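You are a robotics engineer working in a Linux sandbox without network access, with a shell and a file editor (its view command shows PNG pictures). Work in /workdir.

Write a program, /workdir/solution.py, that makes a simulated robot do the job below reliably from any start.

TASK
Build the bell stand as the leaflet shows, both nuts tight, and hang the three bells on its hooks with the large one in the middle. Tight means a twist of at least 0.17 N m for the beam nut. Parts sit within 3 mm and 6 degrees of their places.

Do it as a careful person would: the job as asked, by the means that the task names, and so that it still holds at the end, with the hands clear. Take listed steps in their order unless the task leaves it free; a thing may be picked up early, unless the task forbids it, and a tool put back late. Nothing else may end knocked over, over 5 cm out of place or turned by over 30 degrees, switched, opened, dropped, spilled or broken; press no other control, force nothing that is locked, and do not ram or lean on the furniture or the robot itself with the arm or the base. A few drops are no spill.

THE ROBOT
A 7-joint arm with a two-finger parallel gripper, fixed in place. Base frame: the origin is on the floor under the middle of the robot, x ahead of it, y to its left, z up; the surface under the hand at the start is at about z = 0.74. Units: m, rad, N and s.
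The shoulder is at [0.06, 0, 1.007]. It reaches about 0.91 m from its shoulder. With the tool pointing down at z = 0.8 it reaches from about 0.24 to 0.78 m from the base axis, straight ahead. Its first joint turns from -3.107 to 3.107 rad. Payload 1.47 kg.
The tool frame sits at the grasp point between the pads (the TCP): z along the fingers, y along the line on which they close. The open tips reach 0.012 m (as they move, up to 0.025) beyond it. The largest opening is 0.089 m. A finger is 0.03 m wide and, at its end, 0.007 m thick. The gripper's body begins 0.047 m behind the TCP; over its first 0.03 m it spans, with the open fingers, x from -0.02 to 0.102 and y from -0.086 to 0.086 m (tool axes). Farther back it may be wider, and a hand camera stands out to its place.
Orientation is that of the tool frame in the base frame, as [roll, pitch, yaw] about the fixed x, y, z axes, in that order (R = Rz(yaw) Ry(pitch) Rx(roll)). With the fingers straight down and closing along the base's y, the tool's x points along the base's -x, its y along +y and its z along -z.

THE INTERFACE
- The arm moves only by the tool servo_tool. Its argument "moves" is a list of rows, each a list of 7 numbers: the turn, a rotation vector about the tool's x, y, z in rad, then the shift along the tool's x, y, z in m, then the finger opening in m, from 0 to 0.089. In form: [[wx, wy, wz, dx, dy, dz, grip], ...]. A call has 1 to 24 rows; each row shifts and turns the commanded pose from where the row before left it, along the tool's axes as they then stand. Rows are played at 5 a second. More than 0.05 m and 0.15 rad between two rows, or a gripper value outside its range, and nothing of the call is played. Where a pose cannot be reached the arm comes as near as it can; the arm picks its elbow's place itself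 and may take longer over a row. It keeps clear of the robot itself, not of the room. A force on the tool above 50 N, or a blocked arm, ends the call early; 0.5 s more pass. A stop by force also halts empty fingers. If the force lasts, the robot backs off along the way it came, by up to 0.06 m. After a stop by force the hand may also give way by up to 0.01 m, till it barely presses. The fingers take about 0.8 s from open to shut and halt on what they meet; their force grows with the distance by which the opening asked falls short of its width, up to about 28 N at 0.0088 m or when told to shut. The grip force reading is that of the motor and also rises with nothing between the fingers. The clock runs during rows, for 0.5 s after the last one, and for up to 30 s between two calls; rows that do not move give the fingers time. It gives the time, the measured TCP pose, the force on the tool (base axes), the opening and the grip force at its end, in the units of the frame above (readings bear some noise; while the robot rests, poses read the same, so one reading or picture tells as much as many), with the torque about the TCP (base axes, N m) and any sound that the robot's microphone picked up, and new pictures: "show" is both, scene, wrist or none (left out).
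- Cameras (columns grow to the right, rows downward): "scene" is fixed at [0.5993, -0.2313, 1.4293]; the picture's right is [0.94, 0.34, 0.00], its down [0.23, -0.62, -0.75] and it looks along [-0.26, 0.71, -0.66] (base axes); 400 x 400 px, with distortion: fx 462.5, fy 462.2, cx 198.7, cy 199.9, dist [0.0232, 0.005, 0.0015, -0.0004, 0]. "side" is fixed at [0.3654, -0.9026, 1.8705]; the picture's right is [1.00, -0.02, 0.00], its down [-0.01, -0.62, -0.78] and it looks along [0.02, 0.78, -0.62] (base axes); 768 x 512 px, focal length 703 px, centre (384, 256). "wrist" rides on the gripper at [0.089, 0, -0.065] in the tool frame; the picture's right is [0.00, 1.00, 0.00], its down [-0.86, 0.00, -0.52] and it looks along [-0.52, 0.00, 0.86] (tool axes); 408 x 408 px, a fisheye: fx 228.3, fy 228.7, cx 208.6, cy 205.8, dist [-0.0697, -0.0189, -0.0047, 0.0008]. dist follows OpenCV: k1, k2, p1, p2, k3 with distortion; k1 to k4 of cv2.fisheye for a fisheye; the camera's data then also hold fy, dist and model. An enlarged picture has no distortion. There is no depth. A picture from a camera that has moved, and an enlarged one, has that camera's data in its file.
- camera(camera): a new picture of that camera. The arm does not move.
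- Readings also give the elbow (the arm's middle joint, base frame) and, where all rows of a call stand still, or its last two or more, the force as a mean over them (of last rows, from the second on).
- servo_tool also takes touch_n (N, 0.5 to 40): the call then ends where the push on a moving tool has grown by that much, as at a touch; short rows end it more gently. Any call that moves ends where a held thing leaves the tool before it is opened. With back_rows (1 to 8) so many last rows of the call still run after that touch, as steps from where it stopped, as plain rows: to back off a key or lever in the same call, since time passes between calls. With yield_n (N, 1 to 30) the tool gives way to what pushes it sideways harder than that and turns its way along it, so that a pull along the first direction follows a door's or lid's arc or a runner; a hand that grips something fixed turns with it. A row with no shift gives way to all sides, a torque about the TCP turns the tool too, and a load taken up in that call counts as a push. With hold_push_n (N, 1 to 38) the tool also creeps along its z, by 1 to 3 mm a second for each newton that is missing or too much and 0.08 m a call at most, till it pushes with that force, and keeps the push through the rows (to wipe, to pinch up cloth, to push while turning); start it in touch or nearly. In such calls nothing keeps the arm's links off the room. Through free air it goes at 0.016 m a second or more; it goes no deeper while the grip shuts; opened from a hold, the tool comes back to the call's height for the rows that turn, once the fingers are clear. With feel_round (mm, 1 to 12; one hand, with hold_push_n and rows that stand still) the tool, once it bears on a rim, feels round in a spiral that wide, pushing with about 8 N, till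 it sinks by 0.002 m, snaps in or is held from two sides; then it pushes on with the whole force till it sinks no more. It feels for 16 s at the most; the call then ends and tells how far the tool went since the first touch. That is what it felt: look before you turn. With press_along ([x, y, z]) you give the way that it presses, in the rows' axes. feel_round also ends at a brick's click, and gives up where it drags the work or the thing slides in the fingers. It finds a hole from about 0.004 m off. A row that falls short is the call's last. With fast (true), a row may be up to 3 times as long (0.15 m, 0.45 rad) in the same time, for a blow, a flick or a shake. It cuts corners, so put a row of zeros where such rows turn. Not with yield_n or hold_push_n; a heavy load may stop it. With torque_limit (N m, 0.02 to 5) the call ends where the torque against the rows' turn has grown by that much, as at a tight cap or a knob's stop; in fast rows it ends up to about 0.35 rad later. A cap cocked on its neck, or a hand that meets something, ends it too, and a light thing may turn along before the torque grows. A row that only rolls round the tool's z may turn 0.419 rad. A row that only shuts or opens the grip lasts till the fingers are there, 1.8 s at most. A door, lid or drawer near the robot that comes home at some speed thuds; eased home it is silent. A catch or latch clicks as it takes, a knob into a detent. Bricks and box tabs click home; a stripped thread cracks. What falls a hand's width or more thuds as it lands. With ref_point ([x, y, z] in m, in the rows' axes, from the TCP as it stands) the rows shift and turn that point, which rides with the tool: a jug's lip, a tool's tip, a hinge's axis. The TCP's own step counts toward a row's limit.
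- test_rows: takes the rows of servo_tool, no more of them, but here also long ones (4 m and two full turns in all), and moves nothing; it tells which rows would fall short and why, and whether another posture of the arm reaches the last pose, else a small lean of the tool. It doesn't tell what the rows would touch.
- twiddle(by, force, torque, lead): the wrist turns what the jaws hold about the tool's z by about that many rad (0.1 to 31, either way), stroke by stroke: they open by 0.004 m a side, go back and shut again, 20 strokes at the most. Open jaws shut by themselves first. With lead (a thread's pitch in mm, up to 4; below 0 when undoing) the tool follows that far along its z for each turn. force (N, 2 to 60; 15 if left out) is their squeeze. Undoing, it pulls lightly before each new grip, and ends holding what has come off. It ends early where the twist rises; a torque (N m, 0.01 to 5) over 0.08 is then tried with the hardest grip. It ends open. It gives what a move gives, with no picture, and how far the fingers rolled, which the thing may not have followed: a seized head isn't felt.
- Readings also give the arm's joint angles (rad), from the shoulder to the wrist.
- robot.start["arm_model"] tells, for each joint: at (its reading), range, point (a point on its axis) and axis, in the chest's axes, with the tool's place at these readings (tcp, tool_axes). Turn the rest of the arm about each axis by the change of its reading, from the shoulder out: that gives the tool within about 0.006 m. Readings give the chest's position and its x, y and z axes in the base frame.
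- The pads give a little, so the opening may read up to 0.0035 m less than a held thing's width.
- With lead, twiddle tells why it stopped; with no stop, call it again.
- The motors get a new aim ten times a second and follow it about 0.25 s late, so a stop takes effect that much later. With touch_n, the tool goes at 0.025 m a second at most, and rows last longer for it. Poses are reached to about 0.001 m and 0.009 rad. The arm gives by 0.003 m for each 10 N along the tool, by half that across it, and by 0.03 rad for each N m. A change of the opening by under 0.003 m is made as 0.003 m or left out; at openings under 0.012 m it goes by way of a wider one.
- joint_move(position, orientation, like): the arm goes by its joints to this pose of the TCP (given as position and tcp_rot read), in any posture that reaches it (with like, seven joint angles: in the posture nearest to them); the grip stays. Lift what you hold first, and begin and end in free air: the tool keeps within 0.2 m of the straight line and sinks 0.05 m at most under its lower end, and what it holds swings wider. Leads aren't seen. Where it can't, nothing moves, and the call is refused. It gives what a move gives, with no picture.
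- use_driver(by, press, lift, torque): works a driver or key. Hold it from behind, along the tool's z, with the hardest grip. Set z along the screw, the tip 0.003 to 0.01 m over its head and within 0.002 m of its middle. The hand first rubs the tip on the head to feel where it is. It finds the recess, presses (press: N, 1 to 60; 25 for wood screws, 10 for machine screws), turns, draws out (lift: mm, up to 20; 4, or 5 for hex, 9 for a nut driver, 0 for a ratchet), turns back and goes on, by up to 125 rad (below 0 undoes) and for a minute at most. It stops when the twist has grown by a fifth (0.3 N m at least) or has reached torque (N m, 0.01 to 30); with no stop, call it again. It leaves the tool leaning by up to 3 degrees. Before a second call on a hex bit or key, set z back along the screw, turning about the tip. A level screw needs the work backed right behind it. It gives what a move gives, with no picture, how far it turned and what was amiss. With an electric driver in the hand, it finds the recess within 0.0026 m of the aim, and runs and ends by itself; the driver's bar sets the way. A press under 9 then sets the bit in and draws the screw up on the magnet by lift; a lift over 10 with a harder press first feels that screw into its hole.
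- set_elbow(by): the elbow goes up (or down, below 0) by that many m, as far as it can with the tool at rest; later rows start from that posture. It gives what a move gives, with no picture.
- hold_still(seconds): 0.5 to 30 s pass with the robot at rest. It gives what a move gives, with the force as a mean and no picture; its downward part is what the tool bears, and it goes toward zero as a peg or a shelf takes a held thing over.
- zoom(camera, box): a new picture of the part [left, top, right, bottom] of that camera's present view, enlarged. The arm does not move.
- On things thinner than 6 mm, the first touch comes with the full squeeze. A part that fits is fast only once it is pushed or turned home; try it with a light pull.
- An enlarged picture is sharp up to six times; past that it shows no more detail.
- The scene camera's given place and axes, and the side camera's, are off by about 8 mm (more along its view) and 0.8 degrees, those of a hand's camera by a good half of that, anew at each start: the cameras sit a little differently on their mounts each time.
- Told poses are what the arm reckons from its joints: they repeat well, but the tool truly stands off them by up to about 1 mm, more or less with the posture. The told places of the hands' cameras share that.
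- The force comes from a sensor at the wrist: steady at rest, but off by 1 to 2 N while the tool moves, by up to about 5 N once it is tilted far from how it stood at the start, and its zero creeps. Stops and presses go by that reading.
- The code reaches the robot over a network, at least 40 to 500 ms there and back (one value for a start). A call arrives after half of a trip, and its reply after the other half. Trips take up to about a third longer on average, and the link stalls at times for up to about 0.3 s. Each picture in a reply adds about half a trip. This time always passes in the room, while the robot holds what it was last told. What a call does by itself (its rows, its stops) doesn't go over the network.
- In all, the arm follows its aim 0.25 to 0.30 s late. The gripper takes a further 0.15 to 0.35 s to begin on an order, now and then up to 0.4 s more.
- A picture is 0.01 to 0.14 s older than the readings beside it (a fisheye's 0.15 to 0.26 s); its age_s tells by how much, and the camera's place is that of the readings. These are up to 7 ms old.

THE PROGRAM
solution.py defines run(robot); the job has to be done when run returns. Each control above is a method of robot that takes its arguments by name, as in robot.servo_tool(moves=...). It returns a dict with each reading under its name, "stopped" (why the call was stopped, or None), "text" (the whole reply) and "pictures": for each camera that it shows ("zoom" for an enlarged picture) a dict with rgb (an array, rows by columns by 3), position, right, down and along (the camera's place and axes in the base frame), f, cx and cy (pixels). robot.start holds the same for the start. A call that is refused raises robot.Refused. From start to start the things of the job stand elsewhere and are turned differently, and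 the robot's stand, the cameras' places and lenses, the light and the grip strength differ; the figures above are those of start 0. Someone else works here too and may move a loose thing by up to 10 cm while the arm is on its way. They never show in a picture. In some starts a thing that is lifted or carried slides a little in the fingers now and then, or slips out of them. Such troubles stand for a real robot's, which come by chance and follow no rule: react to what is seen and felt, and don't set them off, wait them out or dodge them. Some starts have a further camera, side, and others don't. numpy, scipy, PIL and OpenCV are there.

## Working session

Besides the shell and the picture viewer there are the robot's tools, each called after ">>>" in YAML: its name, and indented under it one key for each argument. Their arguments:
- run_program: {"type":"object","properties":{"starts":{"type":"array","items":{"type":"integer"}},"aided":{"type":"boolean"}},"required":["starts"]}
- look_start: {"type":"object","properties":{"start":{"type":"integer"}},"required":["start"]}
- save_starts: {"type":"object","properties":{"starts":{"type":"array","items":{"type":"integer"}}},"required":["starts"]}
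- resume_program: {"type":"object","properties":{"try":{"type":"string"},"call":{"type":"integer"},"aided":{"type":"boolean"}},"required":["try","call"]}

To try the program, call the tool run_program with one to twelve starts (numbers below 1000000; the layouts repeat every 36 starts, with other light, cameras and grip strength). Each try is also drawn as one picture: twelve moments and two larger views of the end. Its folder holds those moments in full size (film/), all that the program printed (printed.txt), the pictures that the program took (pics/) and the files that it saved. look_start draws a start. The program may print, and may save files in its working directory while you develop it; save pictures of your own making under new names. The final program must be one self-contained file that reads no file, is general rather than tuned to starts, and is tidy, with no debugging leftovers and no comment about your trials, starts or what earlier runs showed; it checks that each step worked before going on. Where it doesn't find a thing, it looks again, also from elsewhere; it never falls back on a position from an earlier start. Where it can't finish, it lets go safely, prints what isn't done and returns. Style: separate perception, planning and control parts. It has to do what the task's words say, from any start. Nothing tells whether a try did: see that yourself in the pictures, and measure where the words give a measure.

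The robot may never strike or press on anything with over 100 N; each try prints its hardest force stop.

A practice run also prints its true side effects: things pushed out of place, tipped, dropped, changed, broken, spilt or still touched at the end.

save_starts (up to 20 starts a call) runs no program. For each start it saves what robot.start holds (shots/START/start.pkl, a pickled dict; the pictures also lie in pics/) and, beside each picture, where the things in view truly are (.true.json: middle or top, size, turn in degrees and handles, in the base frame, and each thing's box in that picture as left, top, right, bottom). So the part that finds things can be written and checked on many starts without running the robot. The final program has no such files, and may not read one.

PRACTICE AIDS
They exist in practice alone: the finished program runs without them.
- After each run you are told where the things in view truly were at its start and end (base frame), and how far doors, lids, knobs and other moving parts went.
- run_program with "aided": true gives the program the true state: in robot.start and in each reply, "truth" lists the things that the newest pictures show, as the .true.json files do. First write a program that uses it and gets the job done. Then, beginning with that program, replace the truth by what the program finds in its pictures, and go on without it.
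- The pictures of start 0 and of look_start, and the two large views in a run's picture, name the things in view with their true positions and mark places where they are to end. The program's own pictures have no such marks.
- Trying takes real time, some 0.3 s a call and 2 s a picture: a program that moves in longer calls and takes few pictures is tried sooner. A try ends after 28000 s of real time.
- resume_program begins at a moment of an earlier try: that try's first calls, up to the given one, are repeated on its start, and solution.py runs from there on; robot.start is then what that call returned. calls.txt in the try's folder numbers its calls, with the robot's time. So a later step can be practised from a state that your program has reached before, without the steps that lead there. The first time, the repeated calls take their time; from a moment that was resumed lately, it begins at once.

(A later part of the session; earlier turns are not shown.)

```bash
cd /workdir && sed -n 400,660p src/40_planning.py; cat src/50_control.py
```

```text
    def ranked(self, grasp, goals, seats, costs):
        """Moves to those goals that are in reach, the cheapest first."""
        costs = grasp.cost + np.array(costs) + self.solve(np.array(goals) @ inverse(grasp.grip))[1]
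        return [Move(grasp, goals[k], seats[k], costs[k]) for k in np.argsort(costs) if costs[k] < np.inf]

    def seat_moves(self, part, grasp, seats, room):
        """Moves to the seats, in each way that the part fits them."""
        coaxial = (grasp.grip[2, 2] < -np.cos(4 * DEG) and np.linalg.norm(grasp.grip[:2, 3]) < 3 * MM
                   and grasp.width > 23 * MM)
        from_above, by_crest = grasp.grip[2, 2] < -np.cos(52 * DEG), abs(grasp.grip[1, 1]) > 0.9
        if grasp.drag or not {"nut": coaxial, "pillar": from_above, "beam": by_crest}.get(part.kind, True):
            return []
        turns = np.arange(0, 360, 15 if part.kind in ("pillar", "nut") else 180) * DEG
        options = [(self.scene.seat_pose(seat) @ spin(turn * Z), seat) for seat in seats for turn in turns]
        goals, seats = zip(*options)
        costs = [self.hook_cost(goal, room) if part.kind == "beam" else 0.0 for goal in goals]
        return self.ranked(grasp, goals, seats, costs)

    def hook_cost(self, beam, room):
        """How hard it will be to get at the hooks of a beam that is put on this way round."""
        stops = [hand_pose(apply(beam, ring + x * X), azimuth(beam[:3, 1]) + way, lean)
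                 for x in (-HOOK_SPACING, HOOK_SPACING) for way, lean in ((0, 0.2), (np.pi, -0.2))
                 for ring in RING_PATH[[0, -1]]]
        strains = self.arm.solve(stops)[1]
        cramped = [room.fixtures(apply(stop, hand_points(0.04))) < 0.02 for stop in stops]
        worst = (strains + 3 * np.array(cramped)).reshape(2, 2, 2).max(2).min(1).max()
        return 2 * min(worst, 10) + 0.5 * (beam[:3, 1] @ self.scene.leaflet[:3, 0] < 0)

    def rest_for(self, part, grasp, stand_up, anyhow):
        """The pose over the origin in which a grasp can set a part down, or None.

        If that has to be done anyhow, it may stay askew or be let go a little above the table.
        """
        if grasp.drag:
            tips = [part.tip] if part.upright or not stand_up else []
        elif stand_up or part.upright:
            tips = np.arange(0, SAFE_TIP[part.kind] + 1, 12) * DEG
        else:
            tips = [part.shape.tips[1]] + [part.tip] * anyhow
        for tip in tips:
            rest = Part(part.kind, tipped(part.pose, tip))
            pose = shift([*-rest.centre[:2], self.scene.table - rest.bottom]) @ rest.pose
            lack = -table_room((pose @ inverse(grasp.grip))[None], grasp.opening, self.scene.table)[0]
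            if lack < 0.03 * anyhow:
                return shift(max(lack + 0.1 * MM, 0) * Z) @ pose
        return None

    def table_moves(self, part, grasp, rest, room):
        """Moves that set a part down on the bare table: for each turn, to a few spots."""
        steps = np.arange(-14, 15) * 0.025
        spots = part.centre * (1, 1, 0) + np.array(list(itertools.product(steps, steps, [0])))
        spots = spots[room.free_round(spots) > 0.02]
        reach = np.linalg.norm((spots - self.arm.shoulder)[:, :2], axis=1)
        spot_costs = (np.linalg.norm((spots - part.centre)[:, :2], axis=1) * (8 if grasp.drag else 3)
                      + 15 * np.maximum(np.abs(reach - 0.53) - 0.11, 0))
        rested = Part(part.kind, rest)
        askew = min(abs(rested.tip - tip) for tip in part.shape.tips[:2])
        rest_cost = (askew > 2 * DEG) * (1 + 2 * askew) + 100 * (rested.bottom - self.scene.table)
        goals, costs = [], []
        for turn in (np.arange(-60, 61, 15) if grasp.drag else np.arange(-180, 180, 30)) * DEG:
            turned = spin(turn * Z) @ rest
            free = room.free_round(spots[:, None] + apply(turned, part.shape.points[::12])).min(1)
            total = np.where(free > 0.014, spot_costs + 2.5 * np.maximum(1 - free / 0.07, 0), np.inf)
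            for _ in range(4):
                if total.min(initial=np.inf) < np.inf:
                    best = total.argmin()
                    goals.append(shift(spots[best]) @ turned)
                    costs.append(total[best] + rest_cost + 0.15 * abs(turn))
                    total += 1.5 * (np.linalg.norm(spots - spots[best], axis=1) < 0.1)
                    total[best] = np.inf
        return self.ranked(grasp, goals, [None] * len(goals), costs) if goals else []

    def pick_room(self, part, grasp, room):
        """The least room while the hand comes in to a grasp and lifts the part."""
        if box_gap(apply(grasp.grip, part.shape.points), hand_boxes(grasp.opening)) < 1 * MM:
            return -1.0
        tool = part.pose @ inverse(grasp.grip)
        return room.through([tool @ BACK_OFF, tool] + ([] if grasp.drag else [LIFT @ tool]), grasp.opening)

    def way_to_goal(self, part, move):
        """The tool's poses on the last stretch of a move."""
        tool = move.goal @ inverse(move.grasp.grip)
        if move.grasp.drag:
            start = shift(1 * MM * Z) @ part.pose @ inverse(move.grasp.grip)
            return [start, shift((start[2, 3] - tool[2, 3]) * Z) @ tool, tool]
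        if move.seat:
            return [shift(offset) @ tool for offset in self.scene.way_in(move.seat)]
        return [LIFT @ tool, tool]

    def place_room(self, part, move, room):
        """The least room while the part goes to its goal and the hand leaves it."""
        grasp, stops = move.grasp, self.way_to_goal(part, move)
        load = apply(grasp.grip, part.shape.points[::3])
        width, least = round(grasp.width, 3), np.inf
        if grasp.drag:  # the part may touch something where it starts
            share = min(0.03 / (np.linalg.norm(stops[1][:3, 3] - stops[0][:3, 3]) + 1e-6), 1)
            start, stops[0] = stops[0], blend(*stops[:2], share)
            least = room.through([start, stops[0]], width)
        least = min(least, room.through(stops, width, load, move.seat is not None))
        if least >= 0:
            least = min(least, room.through([stops[-1], stops[-1] @ BACK_OFF], grasp.opening))
        return least

    def nudge(self, part):
        """How the shut fingers can bring a part further into the open, or None."""
        room, options = Room(self.scene, self.arm, part), []
        points = part.points[::3] + 5 * MM * Z
        least, before = min(room.for_load(points), 0) - 1 * MM, room.free_round(points).mean()
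        for way in map(heading, azimuth(part.pose[:3, 2]) + np.arange(0, 360, 30) * DEG):
            for distance in np.arange(1, 10) * 10 * MM:
                if room.for_load(points + distance * way) < least:
                    break
                gain = min(room.free_round(points + distance * way).mean(), 0.08) - before
                options += [(gain - 0.1 * distance, distance * way)] * bool(gain > 2 * MM)
        for _, way in sorted(options, key=lambda option: -option[0]):
            nudges = [*pushes(part, way), *rolls(part, way)]
            ends = [shift(share * nudge.way) @ nudge.tool for share in (0, 1) for nudge in nudges]
            postures, strains = self.solve(ends) if nudges else ([], np.zeros(0))
            costs = strains.reshape(2, -1).sum(0)
            for k in np.argsort(costs)[:np.isfinite(costs).sum()]:
                stops = np.array(ends[k::len(nudges)])
                if (room.along(stops, postures[k::len(nudges)], 0.0) > 0
                        and room.through([stops[0] @ BACK_OFF, *stops], 0.0) > 0):
                    return nudges[k]
        return None

    def nut_grasp(self, nut, joints):
        """The tool's pose round a nut that is on its rod."""
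        room = Room(self.scene, self.arm, nut)
        for grasp in self.grasps(nut, joints):
            if grasp.grip[2, 2] < -np.cos(2 * DEG) and self.pick_room(nut, grasp, room) > -2 * MM:
                return nut.pose @ inverse(grasp.grip)
        raise Trouble(f"the {nut.seat.name} is out of reach")

    def viewpoints(self, point, distance, joints):
        """Poses high over the table from which the camera looks at a point, the nearest first."""
        scene, room = self.scene, Room(self.scene, self.arm)
        sight = spin(-22 * DEG * Y)[:3, 2]
        tools = np.array([hand_pose(point, bearing * DEG, lean * DEG) @ shift(-distance * sight - CAMERA)
                          for bearing in range(0, 360, 30) for lean in (-12, 5, 22, 40)])
        sights = tools[:, :3, :3] @ sight
        too_low = np.clip(0.15 - table_room(tools, OPEN, scene.table), 0, None)
        tools[:, :3, 3] += sights * (too_low / sights[:, 2])[:, None]
        postures, strains = self.arm.solve(tools)
        costs = strains + np.abs(postures - joints).max(1)
        return [tools[k] for k in np.argsort(costs) if costs[k] < np.inf
                and room.along(tools[[k]], postures[[k]], OPEN, self.load()) >= TRAVEL_ROOM
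                and not room.leaflet.hides(apply(tools[k], CAMERA), point[None])[0]]

    def load(self):
        scene = self.scene
        return apply(scene.grip, scene.held.shape.points[::3]) if scene.held else None

    def low_way(self, start, goal, opening):
        """Tool poses that carry the load low over the table and well inside its edge, or None.

        The hand has made its turn before the last third of the way, where it may have to rise.
        """
        scene, room, load = self.scene, Room(self.scene, self.arm), self.load()
        (first, last), strains = self.arm.solve([start, goal])
        if not np.isfinite(strains).all():
            return None
        shares = np.linspace(0, 1, 40)
        tools = self.arm.forward(first + np.outer(np.minimum(1.5 * shares, 1), last - first))[0]
        centre = apply(scene.grip, scene.held.shape.centre)
        tools[:, :3, 3] = -tools[:, :3, :3] @ centre
        cloud = np.array([apply(tool, np.vstack([load, hand_points(opening)])) for tool in tools])
        foot = cloud[:, :len(load), 2].min(1)
        wrists = tools[:, :3, 3] - 0.22 * tools[:, :3, 2] - self.arm.shoulder
        relief = cv2.dilate(1.07 * room.heights, cv2.getStructuringElement(cv2.MORPH_ELLIPSE, (7, 7)))
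        a, b = apply(start, centre), apply(goal, centre)

        def course(vias):
            route = np.column_stack([np.interp(3 * shares, range(4), [a[k], *vias[:, k], b[k]])
                                     for k in range(3)])
            needs = (relief[map_cells(cloud + route[:, None])] - cloud[..., 2]).max(1)
            route[:, 2] = scene.table + 12 * MM + maximum_filter1d(needs, 3)
            return np.vstack([a, route, b])

        def risk(vias):
            route = course(vias)
            steps, route = np.linalg.norm(np.diff(route, axis=0), axis=1) + 1 * MM, route[1:-1]
            fall = route[:, 2] + foot - scene.table
            edge = np.clip(1 - room.inland[map_cells(route)] / 0.1, 0, None)
            cramped = np.clip(1 - room.free_round(route) / 0.05, 0, None)
            beyond = np.clip(np.abs(np.linalg.norm(route + wrists, axis=1) - 0.49) - 0.19, 0, None)
            return (steps[1:] + steps[:-1]) @ (1 + fall / 0.02 * (1 + 2 * edge + cramped) + 200 * beyond)

        random, vias, options = np.random.default_rng(0), np.linspace(a, b, 4)[1:3], []
        for spread in (0.0, 0.12, 0.06, 0.03):
            tries = vias + spread * random.normal(size=(100 if spread else 1, 2, 3))
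            vias = min([vias, *tries], key=risk)
            options.insert(0, vias)
        for vias in options:
            stops = [start]
            for point, tool in zip(course(vias)[1:-1], tools):
                if not near(stops[-1], shift(point) @ tool, 12 * MM, 0.07):
                    stops.append(shift(point) @ tool)
            stops.append(goal)
            if min(room.through(stops[:2], opening), room.through(stops[1:], opening, load)) > -1 * MM:
                return stops[1:]
        return None

    def escapes(self, joints):
        """Chains of postures that lead from one up and away from the table."""
        tool = self.arm.forward(joints[None])[0][0]
        inward, raised = unit((self.arm.shoulder - tool[:3, 3]) * (1, 1, 0)), []
        for rise in (0.06, 0.12, 0.18):
            postures, strains = self.arm.solve([shift(rise * (Z + slope * inward)) @ tool
                                                for slope in (0, 0.4, 0.8, -0.4)])
            raised += list(postures[strains < np.inf][:1])
        home = self.arm.home_near(joints)
        chains = [[]] + [[posture] for posture in raised] + [[(joints + home) / 2], [home]]
        return chains + [[posture, home] for posture in raised[-1:]]

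    def wriggle(self, joints, is_clear):
        """A chain of postures out of a tight place, by the highest of some random steps that is clear."""
        random, arm, chain = np.random.default_rng(len(self.shunned)), self.arm, [joints]
        while len(chain) < 8 and not is_clear([chain[-1], arm.home_near(joints)]):
            steps = random.normal(size=(60, 7)) * random.uniform(0.03, 0.25, (60, 1)) * (arm.HIGH > 1)
            tries = np.clip(chain[-1] + steps, arm.LOW, arm.HIGH)
            tries = tries[np.argsort(-table_room(arm.forward(tries)[0], OPEN, self.scene.table))]
            chain.append(next((posture for posture in tries if is_clear([chain[-1], posture])), chain[-1]))
        return chain + [arm.home_near(joints)]

    def path(self, joints, tool, opening):
        """The postures through which joint moves take the tool clear to a pose."""
        postures, strains = self.arm.solve([tool])
        if strains[0] == np.inf:
            raise NoWay("a pose is out of reach")
        room, load, goal = Room(self.scene, self.arm), self.load(), postures[0]

        def room_at(postures, least=-1.0):
            tools = self.arm.forward(postures)[0]
            sinks = tools[:, 2, 3].min() < tools[[0, -1], 2, 3].min() - 0.03
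            return -1.0 if sinks else room.along(tools, postures, opening, load, least=least)

        @functools.lru_cache(None)
        def room_between(a, b):
            count = int(np.abs(np.subtract(a, b)) @ (30, 35, 15, 25, 12, 12, 6)) + 2
            return room_at(np.linspace(a, b, count), min(most, 0))

        def is_clear(stops, need=3 * MM):
            return all(room_between(tuple(a), tuple(b)) >= min(need, most) for a, b in zip(stops, stops[1:]))

        most = min(room_at(joints[None]), room_at(goal[None])) - 2 * MM
        options = sorted(([joints, *out, *back[::-1], goal]
                          for out, back in itertools.product(self.escapes(joints), self.escapes(goal))),
                         key=lambda stops: np.abs(np.diff(stops, axis=0)).sum() + len(stops))
        for need, stops in itertools.product([TRAVEL_ROOM, 8 * MM, 3 * MM], options):
            if is_clear(stops, need):
                return in_steps(stops)
        stops = self.wriggle(joints, is_clear) + self.wriggle(goal, is_clear)[::-1]
        if not is_clear(stops):
            raise NoWay("no clear path was found")
        return in_steps(stops)
# ======================================================================================
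# Control
# ======================================================================================

class Hand:
    """Moves the tool and the fingers, and keeps their latest readings."""

    def __init__(self, robot):
        self.robot, self.reading = robot, robot.start
        self.aim, self.opening = self.pose, OPEN  # what the arm and the fingers were last told
        self.settled = True

    @property
    def pose(self):
        return frame(Rotation.from_euler("xyz", self.reading["tcp_rot"]).as_matrix(),
                     self.reading["position"])

    @property
    def joints(self):
        return np.array(self.reading["joint angles"])

    @property
    def width(self):
        return self.reading["gripper_width"]

    @property
    def empty(self):
        return self.opening > 0 or self.width < 1.5 * MM

    def call(self, control, **arguments):
        """Run one of the robot's controls. Returns whether it went to its end."""
        try:
            self.reading = getattr(self.robot, control)(**arguments)
        except self.robot.Refused as refusal:
            raise NoWay(f"{control} was refused: {refusal}") from None
        self.settled = control == "hold_still"
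        if self.reading["stopped"]:
            self.aim = self.pose
        return not self.reading["stopped"]

    def settle(self):
        if not self.settled:
            self.call("hold_still", seconds=0.5)

    def line(self, stops, pace=0.02, **guard):
        """Go straight from stop to stop, by pace a row. Returns whether nothing ended that early."""
        poses = list(straight_way([self.aim, *stops], pace, min(6 * pace, 0.14)))
        steps = [inverse(a) @ b for a, b in zip(poses, poses[1:])]
        rows = [[*Rotation.from_matrix(step[:3, :3]).as_rotvec().tolist(), *step[:3, 3].tolist(),
                 self.opening] for step in steps]
        for first in range(0, len(rows), 24):
            self.aim = poses[min(first + 24, len(rows))]
            if not self.call("servo_tool", moves=rows[first:first + 24], **guard):
                return False
        return True

    def go(self, stops, pace=0.02):
        """Go straight from stop to stop through free air."""
        if not self.line(stops, pace):
            raise Trouble(f"the arm stopped: {self.reading['stopped']}")

    def feel(self, stops, force=4.0):
        """Go slowly through some stops. Returns whether that was done with no touch."""
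        return self.line(stops, 5 * MM, touch_n=force)

    def feel_round(self, reach):
        """Press what is held down lightly, and circle till its hole has found the rod."""
        self.call("servo_tool", moves=[[0, 0, 0, 0, 0, 0, self.opening]] * 3, hold_push_n=8.0,
                  feel_round=reach / MM, press_along=(-self.pose[2, :3]).tolist())
        self.aim = self.pose

    def trim(self, tool, points):
        """Take out what the arm misses a pose by sideways, as it shows at some points of the tool."""
        for _ in range(2):
            self.settle()
            misses = apply(tool, points) - apply(self.pose, points)
            if np.linalg.norm(misses[:, :2], axis=1).max() < 0.6 * MM:
                break
            self.go([blend(self.aim, tool @ inverse(self.pose) @ self.aim, 0.7)])

    def swing(self, tool, joints):
        """Go by the joints to a pose, in the given posture."""
        orientation = Rotation.from_matrix(tool[:3, :3]).as_euler("xyz")
        if not self.call("joint_move", position=tool[:3, 3].tolist(),
                         orientation=orientation.tolist(), like=joints.tolist()):
            raise Trouble(f"the arm stopped: {self.reading['stopped']}")
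        self.aim = tool

    def fingers(self, opening):
        if opening != self.opening:
            self.opening = float(opening)
            self.call("servo_tool", moves=[[0, 0, 0, 0, 0, 0, self.opening]] * 3)

    def screw(self, angle, torque, pitch=0.0):
        """Turn what is between the fingers, stroke by stroke, up to an angle or a torque.

        Returns whether the torque was reached.
        """
        lead = {"lead": pitch / MM} if pitch else {}
        while angle > 0.2:
            free = self.call("twiddle", by=float(min(angle, 30)), torque=torque, **lead)
            self.aim, self.opening = self.pose, self.width
            if not free and ("twist" in self.reading["stopped"] or "too hard" in self.reading["stopped"]):
                return True
            if not free:
                raise Trouble(f"the turning stopped: {self.reading['stopped']}")
            angle -= max(self.reading["fingers rolled"], 1.0)
        return False
```

```bash
cd /workdir && sed -n 1,400p src/30_perception.py
```

```text
# ======================================================================================
# Perception
# ======================================================================================

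WIDE_FOCAL, WIDE_SIZE, WIDE_CENTRE = 228.0, (640, 480), np.array([320.0, 280.0])

Match = namedtuple("Match", "view points pixels normals weights offsets backed tolerance")
Prior = namedtuple("Prior", "pose sigmas axes pivot")


def picture_pose(picture):
    axes = np.column_stack([picture["right"], picture["down"], picture["along"]])
    return frame(Rotation.from_matrix(axes).as_matrix(), picture["position"])


class HandCamera:
    """The fisheye on the hand: its told mount and what calibration adds to that."""

    def __init__(self, start):
        self.lens = start["pictures"]["wrist"]
        axes = Rotation.from_matrix(np.array(start["arm_model"]["tool_axes"]).T).as_matrix()
        self.told_mount = inverse(frame(axes, start["position"])) @ picture_pose(self.lens)
        self.error = np.zeros(7)  # shift, turn and relative focal length
        self.tint = None
        grid = np.stack(np.meshgrid(*map(np.arange, WIDE_SIZE)), -1)
        self.wide_map = self.raw_pixels((grid - WIDE_CENTRE) / WIDE_FOCAL).astype(np.float32)
        size = np.array(self.lens["rgb"].shape[1::-1])
        self.wide_valid = (((self.wide_map > 2) & (self.wide_map < size - 3)).all(-1)
                           & (np.linalg.norm(self.wide_map - size / 2, axis=-1) < 0.51 * size[0]))

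    @property
    def mount(self):
        return self.told_mount @ shift(self.error[:3]) @ spin(self.error[3:6])

    def raw_pixels(self, slopes):
        """Where lines of sight (x / z, y / z) fall in the fisheye's own picture."""
        lens = self.lens
        radius = np.linalg.norm(slopes, axis=-1, keepdims=True) + 1e-9
        theta = np.arctan(radius)
        bent = theta * (1 + sum(k * theta ** (2 * i + 2) for i, k in enumerate(lens["dist"])))
        return slopes / radius * bent * (lens["f"], lens["fy"]) + (lens["cx"] - .5, lens["cy"] - .5)

    def zoom_box(self, tool, points):
        """The box of the fisheye's picture that holds the points, or None if they are outside."""
        local = apply(inverse(tool @ self.mount), points)
        local = local[local[:, 2] > 0.45 * np.linalg.norm(local, axis=1)]
        if not len(local):
            return None
        pixels = self.raw_pixels(local[:, :2] / local[:, 2:])
        middle, half = (pixels.min(0) + pixels.max(0)) / 2, np.ptp(pixels, axis=0) / 2
        half = np.maximum(half + 4, 28)
        size = self.lens["rgb"].shape[1::-1]
        low, high = np.clip(middle - half, 8, size), np.clip(middle + half, 0, np.array(size) - 8)
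        return [int(v) for v in (*low, *high)] if (high - low > 15).all() else None


class View:
    """One picture of the hand camera, without distortion, with a map of how brassy it is."""

    def __init__(self, picture, camera, opening):
        self.camera, self.opening = camera, opening
        self.tool = picture_pose(picture) @ inverse(camera.told_mount)
        rgb = np.asarray(picture["rgb"], np.float32)
        if picture.get("model") == "fisheye":
            rgb = cv2.remap(rgb, camera.wide_map, None, cv2.INTER_LINEAR)
            self.told_focal, self.centre, valid = WIDE_FOCAL, WIDE_CENTRE, camera.wide_valid
        else:
            rgb = cv2.GaussianBlur(rgb, (0, 0), 0.8)
            self.told_focal = picture["f"]
            self.centre = np.array([picture["cx"], picture["cy"]]) - 0.5
            valid = np.ones(rgb.shape[:2], bool)
        self.size, self.valid = np.array(rgb.shape[1::-1]), valid
        self.free = valid & ~self.cover(self.behind_hand, 3 * MM)
        light = rgb.mean(2)
        usable = self.free if self.free.mean() > 0.05 else valid
        self.light = light / max(np.percentile(light[usable], 30), 10)
        yellow = (rgb[..., 1] - rgb[..., 2]) / (rgb[..., 1] + rgb[..., 2] + 20)
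        self.tint = np.median(yellow[usable & (self.light < 1.1)])
        self.yellow = yellow - (self.tint if camera.tint is None else camera.tint)
        brass = np.maximum(np.clip((self.yellow - 0.03) / 0.08, 0, 1),
                           0.8 * np.clip((self.light - 1.8) / 0.6, 0, 1))
        self.image = np.dstack([rgb, brass]).astype(np.float32)
        self.glaring = (light > 200) | (self.light > 2.6)

    @property
    def pose(self):
        return self.tool @ self.camera.mount

    @property
    def focal(self):
        return self.told_focal * (1 + self.camera.error[6])

    def project(self, points):
        """Pixels and depths of points."""
        local = apply(inverse(self.pose), points)
        depth = local[..., 2]
        return self.focal * local[..., :2] / np.maximum(depth, 5 * MM)[..., None] + self.centre, depth

    def rays(self, pixels):
        slopes = (np.asarray(pixels) - self.centre) / self.focal
        return np.concatenate([slopes, np.ones_like(slopes[..., :1])], -1) @ self.pose[:3, :3].T

    def hit(self, pixel, height):
        """Where a pixel's line of sight meets a level plane, 3 m away at most."""
        eye, ray = self.pose[:3, 3], self.rays(pixel)
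        return eye + ray * min((height - eye[2]) / min(ray[2], -1e-3), 3)

    def sample(self, image, pixels, outside=0):
        """An image's values at the nearest pixels."""
        cells = np.round(pixels).astype(int)
        inside = ((cells >= 0) & (cells < self.size)).all(-1)
        cells = np.clip(cells, 0, self.size - 1)
        return np.where(inside, image[cells[..., 1], cells[..., 0]], outside)

    def behind_hand(self, points, margin=0.0):
        """Whether the fingers or the palm hide each point."""
        eye = self.camera.mount[:3, 3]
        way = apply(inverse(self.tool), points) - eye
        way[np.abs(way) < 1e-9] = 1e-9
        boxes = hand_boxes(self.opening)[:-2] + margin * np.array([[-1], [1]])
        crossing = (boxes - eye) / way[:, None, None]
        enter, leave = crossing.min(2).max(2), crossing.max(2).min(2)
        return ((enter < leave) & (enter < 1) & (leave > 0)).any(1)

    def cover(self, hides, *args):
        """The mask of the pixels where hides(points) holds for points far away."""
        grid = np.stack(np.meshgrid(*(np.arange(2, n + 2, 5) for n in self.size)), -1)
        hidden = hides(self.pose[:3, 3] + 2 * self.rays(grid.reshape(-1, 2)), *args)
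        hidden = hidden.reshape(grid.shape[:2]).astype(np.float32)
        return cv2.resize(hidden, tuple(int(n) for n in self.size)) > 0.2


def paint(canvas, pixels, spans, values=None):
    """Fill the convex pieces of a projected shape."""
    fixed = np.round(np.clip(pixels, -4000, 4000) * 16).astype(np.int32)
    for k, (a, b) in enumerate(spans):
        value = 1 if values is None else float(values[k])
        cv2.fillConvexPoly(canvas, cv2.convexHull(fixed[a:b]), value, shift=4)
    return canvas


class Scenery:
    """What else shows in a view: the depth of other parts, the hand and the leaflet."""

    def __init__(self, view, scene, parts=None):
        self.view, self.scene, self.leaflet = view, scene, leaflet_solid(scene.leaflet, 2 * MM)
        self.parts = list(scene.parts) if parts is None else parts
        self.depth = np.full(view.size[::-1], 9.0, np.float32)
        for part in self.parts:
            pixels, depth = view.project(apply(part.pose, part.shape.vertices))
            pieces = [(depth[a:b].mean(), (a, b)) for a, b in part.shape.spans if depth[a:b].min() > 0.01]
            if not pieces or (pixels.max(0) < 0).any() or (pixels.min(0) > view.size).any():
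                continue
            depths, spans = zip(*sorted(pieces, reverse=True))
            self.depth = np.minimum(self.depth, paint(np.full_like(self.depth, 9), pixels, spans, depths))
        self.depth = cv2.erode(self.depth, np.ones((5, 5)))

    def test(self, points):
        """For each point, whether it is in sight, and whether something bright is behind it."""
        view = self.view
        pixels, depth = view.project(points)
        other = view.sample(self.depth, pixels, 9)
        seen = view.sample(view.valid, pixels, False) & (depth > 0.02) & (other > depth + 0.02)
        seen &= ((pixels > 3) & (pixels < view.size - 4)).all(1) & ~view.behind_hand(points, 0.7 * MM)
        eye = view.pose[:3, 3]
        seen &= ~self.leaflet.hides(eye, points)
        return seen, (other < 8) | self.off_table(eye + 10 * (points - eye))

    def off_table(self, points):
        """Whether the line of sight to each far point ends on the leaflet or the wall."""
        eye, wall = self.view.pose[:3, 3], inverse(self.scene.wall)[0]
        way = points - eye
        ground = eye + way * ((self.scene.table - eye[2]) / np.minimum(way[:, 2:], -1e-3))
        return self.leaflet.hides(eye, points) | (ground @ wall[:3] + wall[3] > -3 * MM)

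    def open_ground(self):
        """The mask of the pixels that show neither the hand, the leaflet, the wall nor a known part."""
        behind = cv2.dilate(self.view.cover(self.off_table).astype(np.uint8), np.ones((5, 5)))
        return self.view.free & (self.depth > 8) & (behind == 0)


def outline(view, shape, pose):
    """Points on a shape's outline in a view.

    Returns them in its own frame and as pixels, their normals, and which lie over its own body.
    """
    pixels, depth = view.project(apply(pose, shape.vertices))
    low = np.maximum(pixels.min(0), 0) - 4
    extent = np.minimum(pixels.max(0), view.size) + 4 - low
    spans = [(a, b) for a, b in shape.spans if depth[a:b].min() > 0.01]
    if (extent < 9).any() or not spans:
        return np.zeros((0, 3)), np.zeros((0, 2)), np.zeros((0, 2)), np.zeros(0, bool)
    mask = paint(np.zeros((2 * extent[::-1] + 1).astype(int), np.uint8), 2 * (pixels - low), spans,
                 [1 + (a >= shape.head_start) for a, _ in spans])
    spacing = np.clip(extent.max() / 70, 1.5, 4)
    starts, ends, shares = [], [], []
    for a, b in spans:
        hull = a + cv2.convexHull(pixels[a:b].astype(np.float32), returnPoints=False)[:, 0]
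        after = np.roll(hull, -1)
        lengths = np.linalg.norm(pixels[after] - pixels[hull], axis=1)
        run = np.concatenate([[0], np.cumsum(lengths)])
        at = np.arange(spacing / 2, run[-1], spacing)
        k = np.searchsorted(run, at) - 1
        starts.append(hull[k])
        ends.append(after[k])
        shares.append((at - run[k]) / lengths[k])
    i, j, share = map(np.concatenate, (starts, ends, shares))
    along = pixels[j] - pixels[i]
    spots = pixels[i] + share[:, None] * along
    normals = along[:, ::-1] * (1, -1) / np.linalg.norm(along, axis=1, keepdims=True)
    keep = ((spots > 0) & (spots < view.size - 1)).all(1)
    in_front = (i >= shape.head_start) & (depth[i] < view.project(apply(pose, shape.centre))[1] - 8 * MM)
    for out in (0.9, 2.5):
        cells = np.clip(np.round(2 * (spots + out * normals - low)), 0, np.array(mask.shape[::-1]) - 1)
        beyond = mask[cells[:, 1].astype(int), cells[:, 0].astype(int)]
        keep &= beyond <= in_front
    share = share * depth[i] / (share * depth[i] + (1 - share) * depth[j])
    points = shape.vertices[i] + share[:, None] * (shape.vertices[j] - shape.vertices[i])
    return points[keep], spots[keep], normals[keep], beyond[keep] > 0


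def match_edges(scenery, shape, pose, reach):
    """Look for the brass edge within reach pixels of each visible outline point."""
    view = scenery.view
    points, pixels, normals, inner = outline(view, shape, pose)
    seen, backed = scenery.test(apply(pose, points))
    seen &= (np.abs(points[:, 2] - shape.faint) > 1 * MM) | (pose[2, 2] < 0.7)
    points, pixels, normals, backed = (a[seen] for a in (points, pixels, normals, backed | inner))
    if not len(points):
        return Match(view, points, pixels, normals, np.zeros(0), np.zeros(0), backed, 0.0)
    below, depth = view.project(apply(pose, points - 5 * MM * Z))
    backed |= (points[:, 2] < shape.skirt) & (((below - pixels) * normals).sum(1) > 0.7)
    steps = np.arange(-np.ceil(reach) - 3, np.ceil(reach) + 3.01, 0.5)
    probes = (pixels[:, None] + steps[:, None] * normals[:, None]).astype(np.float32)
    values = cv2.remap(view.image, probes, None, cv2.INTER_LINEAR, borderMode=cv2.BORDER_REPLICATE)
    change = values[:, 8:-4, :3] - values[:, 4:-8, :3]
    contrast = np.sqrt((change ** 2).mean(2) + 4 * (change[..., 1] - change[..., 2]) ** 2)
    leaving = np.clip(values[:, :-12, 3] - values[:, 12:, 3], 0, 1)
    leaving[backed] = 0.5
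    peak = np.zeros(contrast.shape, bool)
    peak[:, 1:-1] = (contrast[:, 1:-1] >= contrast[:, :-2]) & (contrast[:, 1:-1] > contrast[:, 2:])
    strength = peak * contrast / (contrast + 15) * (0.05 + leaving)
    steps = steps[6:-6]
    best = (strength * np.exp(-0.5 * (steps / (0.7 * reach)) ** 2)).argmax(1).clip(1, len(steps) - 2)
    rows = np.arange(len(best))
    before, at, after = (contrast[rows, best + k] for k in (-1, 0, 1))
    bend = np.minimum(before - 2 * at + after, -1e-6)
    offsets = steps[best] + 0.5 * np.clip(0.5 * (before - after) / bend, -1, 1)
    return Match(view, points, pixels + offsets[:, None] * normals, normals,
                 strength[rows, best], offsets, backed, np.maximum(0.4 * MM * view.focal / depth, 1.3))


def displaced(prior, change):
    """The prior's pose, shifted and turned about its pivot along its axes."""
    return shift(prior.axes @ change[:3]) @ spin(prior.axes @ change[3:], prior.pivot) @ prior.pose


def resting_prior(shape, pose, slide=15 * MM, height=0.5 * MM):
    """A part on a level surface slides and turns freely; one on its side also rolls."""
    centre = apply(pose, shape.centre)
    if pose[2, 2] > 0.9:
        turn = 1e-4 if shape.turned else 0.3
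        return Prior(pose, np.array([slide, slide, height, 0.002, 0.002, turn]), np.eye(3), centre)
    along = unit(pose[:3, 2] * (1, 1, 0))
    axes = np.column_stack([along, np.cross(Z, along), Z])
    roll, pitch = (1e-4, 0.01) if shape.turned else (0.2, 0.04)
    return Prior(pose, np.array([slide, slide, height + 0.3 * MM, roll, pitch, 0.3]), axes, centre)


def held_priors(pose, tool):
    """A held part stays between the pads, but can slide along them and swing about the grip."""
    pads, sigmas = apply(tool, 0.01 * Z), np.array([5 * MM, 0.4 * MM, 5 * MM, 0.02, 0.15, 0.03])
    slides = [shift((aside * tool[:3, 0] - sag * Z) * MM) for sag in (0, 9, 18) for aside in (0, -9, 9)]
    swings = [spin(swing * tool[:3, 1], pads) for swing in (0.3, -0.3, 0.6, -0.6)]
    return [Prior(change @ pose, sigmas, tool[:3, :3], pads) for change in slides + swings]


def seated_priors(part, seat):
    """A part on a rod has little play, but a nut may be at any height; a bell swings on its hook."""
    if part.kind in BELLS:
        sigmas = np.array([0.5 * MM, 3 * MM, 0.7 * MM, 0.08, 0.08, 0.2])
        return [Prior(part.pose, sigmas, seat[:3, :3], apply(seat, (RING_HEIGHT[part.kind] + 9 * MM) * Z))]
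    rise, turn = 3 * MM if part.kind == "nut" else 1 * MM, 1e-4 if part.shape.turned else 0.01
    sigmas = np.array([1 * MM, 1 * MM, rise, 0.005, 0.005, turn])
    poses = [part.pose] + [shift(k * THREAD * Z) @ seat for k in (0, 1) if part.kind == "nut"]
    return [Prior(pose, sigmas, np.eye(3), apply(pose, part.shape.centre)) for pose in poses]


def fit_pose(sceneries, shape, prior, search):
    """Fit a shape's outline to the edges in some views, from up to search metres off.

    Returns the pose and the last edge matches.
    """
    change, pose = np.zeros(6), prior.pose
    scales = [s.view.focal / max(s.view.project(apply(pose, shape.centre))[1], 0.05) for s in sceneries]
    for stage in (1, 0.7, 0.5, 0.3, 0.2, 0.1, 0, 0):
        reaches = [np.clip(stage * search * scale, 3, 45) for scale in scales]
        matches = [match_edges(s, shape, pose, reach) for s, reach in zip(sceneries, reaches)]
        for _ in range(3):
            normal, pull = np.diag(prior.sigmas ** -2.0), change * prior.sigmas ** -2.0
            for match, reach in zip(matches, reaches):
                view, points = match.view, apply(pose, match.points)
                pixels, depth = view.project(points)
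                miss = ((pixels - match.pixels) * match.normals).sum(1)
                slope = np.column_stack([view.focal * match.normals,
                                         -((pixels - view.centre) * match.normals).sum(1)])
                slope = slope / depth[:, None] @ view.pose[:3, :3].T
                lever = points - prior.pivot - prior.axes @ change[:3]
                jacobian = np.hstack([slope @ prior.axes, np.cross(lever, slope) @ prior.axes])
                spread = reach / 3
                weights = 0.3 * match.weights / (spread ** 2 + miss ** 2)
                normal += jacobian.T @ (jacobian * weights[:, None])
                pull += jacobian.T @ (weights * miss)
            change = change - np.linalg.solve(normal, pull)
            pose = displaced(prior, change)
    return pose, matches


def fit_ring(sceneries, shape, prior):
    """Fit a bell that is nearly at its prior's pose, but may be turned any way about its axis."""
    fits = [fit_pose(sceneries, shape, prior._replace(pose=prior.pose @ spin(turn * DEG * Z)), 3 * MM)
            for turn in range(0, 180, 20)]
    return max(fits, key=lambda fit: support(fit[1])[0])


def support(matches):
    """The share of an outline that has an edge where it should, and how many points tell so."""
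    agree = total = 0.0
    for match in matches:
        trust = np.where(match.backed, 0.3, 1.0)
        agree += trust @ ((np.abs(match.offsets) < match.tolerance) & (match.weights > 0.08))
        total += trust.sum()
    return agree / max(total, 1.0), total


def brass_share(scenery, shape, pose):
    """How much of a shape is in sight, and how much of that looks like brass."""
    points = apply(pose, shape.points)
    seen = scenery.test(points)[0]
    if not seen.any():
        return 0.0, 0.0
    view = scenery.view
    brass = cv2.dilate(view.image[..., 3], np.ones((3, 3)))
    return seen.mean(), (view.sample(brass, view.project(points[seen])[0]) > 0.35).mean()


def brass_patches(scenery):
    """Brass on the dark table that no known part explains, as (point, radius), largest first."""
    view, table = scenery.view, scenery.scene.table
    ground = scenery.open_ground & (cv2.erode(scenery.depth, np.ones((5, 5))) > 8)
    yellow = (view.yellow > 0.085) & ground
    brass = cv2.morphologyEx((yellow | (view.glaring & ground)).astype(np.uint8),
                             cv2.MORPH_CLOSE, np.ones((5, 5)))
    count, labels, stats, centres = cv2.connectedComponentsWithStats(brass)
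    patches = []
    for k in range(1, count):
        point = view.hit(centres[k], table + 0.02)
        metres = view.project(point)[1] / view.focal
        area = stats[k, cv2.CC_STAT_AREA] * metres ** 2
        if area < 150 * MM ** 2 or np.linalg.norm(point[:2]) > 1.05 or metres > 2.3 * MM:
            continue
        patch = (labels == k).astype(np.uint8)
        rim = (cv2.dilate(patch, np.ones((9, 9))) > cv2.dilate(patch, np.ones((5, 5)))) & ground
        if rim.any() and (view.light[rim] < 1.6).mean() > 0.5:
            radius = np.linalg.norm(np.argwhere(patch)[:, ::-1] - centres[k], axis=1).max() * metres
            if radius < 0.3 and view.light[patch > 0].max() > 1.8 and yellow[patch > 0].mean() > 0.1:
                patches.append((area, point, radius))
    return [patch[1:] for patch in sorted(patches, key=lambda patch: -patch[0])]


def guess_poses(scenery, point, kinds, each=3):
    """For each kind, the resting poses whose silhouettes best cover the brass round a point."""
    view, table = scenery.view, scenery.scene.table
    pixel, depth = view.project(point)
    scale = min(1.0, depth / view.focal / (0.9 * MM))
    ground = scenery.open_ground.astype(np.float32)
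    brass = view.image[..., 3] * ground * ((view.yellow > 0.03) | view.glaring)
    ground, brass = (cv2.resize(image.astype(np.float32), None, fx=scale, fy=scale,
                                interpolation=cv2.INTER_AREA) for image in (ground, brass))
    count, labels = cv2.connectedComponents((cv2.dilate(brass, np.ones((3, 3))) > 0.5).astype(np.uint8))
    if count < 2:
        return []
    cells = np.argwhere(labels)
    nearness = np.exp(-((cells[:, ::-1] - pixel * scale) ** 2).sum(1) / (2 * 15 ** 2))
    brass = brass * (labels == np.bincount(labels[labels > 0], nearness + 1e-9).argmax())
    area, pad = brass.sum(), 40
    ground, brass = (np.pad(image, pad) for image in (ground, brass))
    guesses = []
    for kind in kinds:
        shape, scored = SHAPES[kind], []
        for rest in shape.rests:
            height = apply(rest, shape.points.mean(0))
            middle = view.hit(pixel, table + height[2])
            pose = shift(middle - height) @ rest
            pixels = view.project(apply(pose, shape.vertices))[0] * scale
            low = pixels.min(0) - 1
            size = (pixels.max(0) + 2 - low).astype(int)[::-1]
            if (size >= brass.shape).any():
                continue
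```

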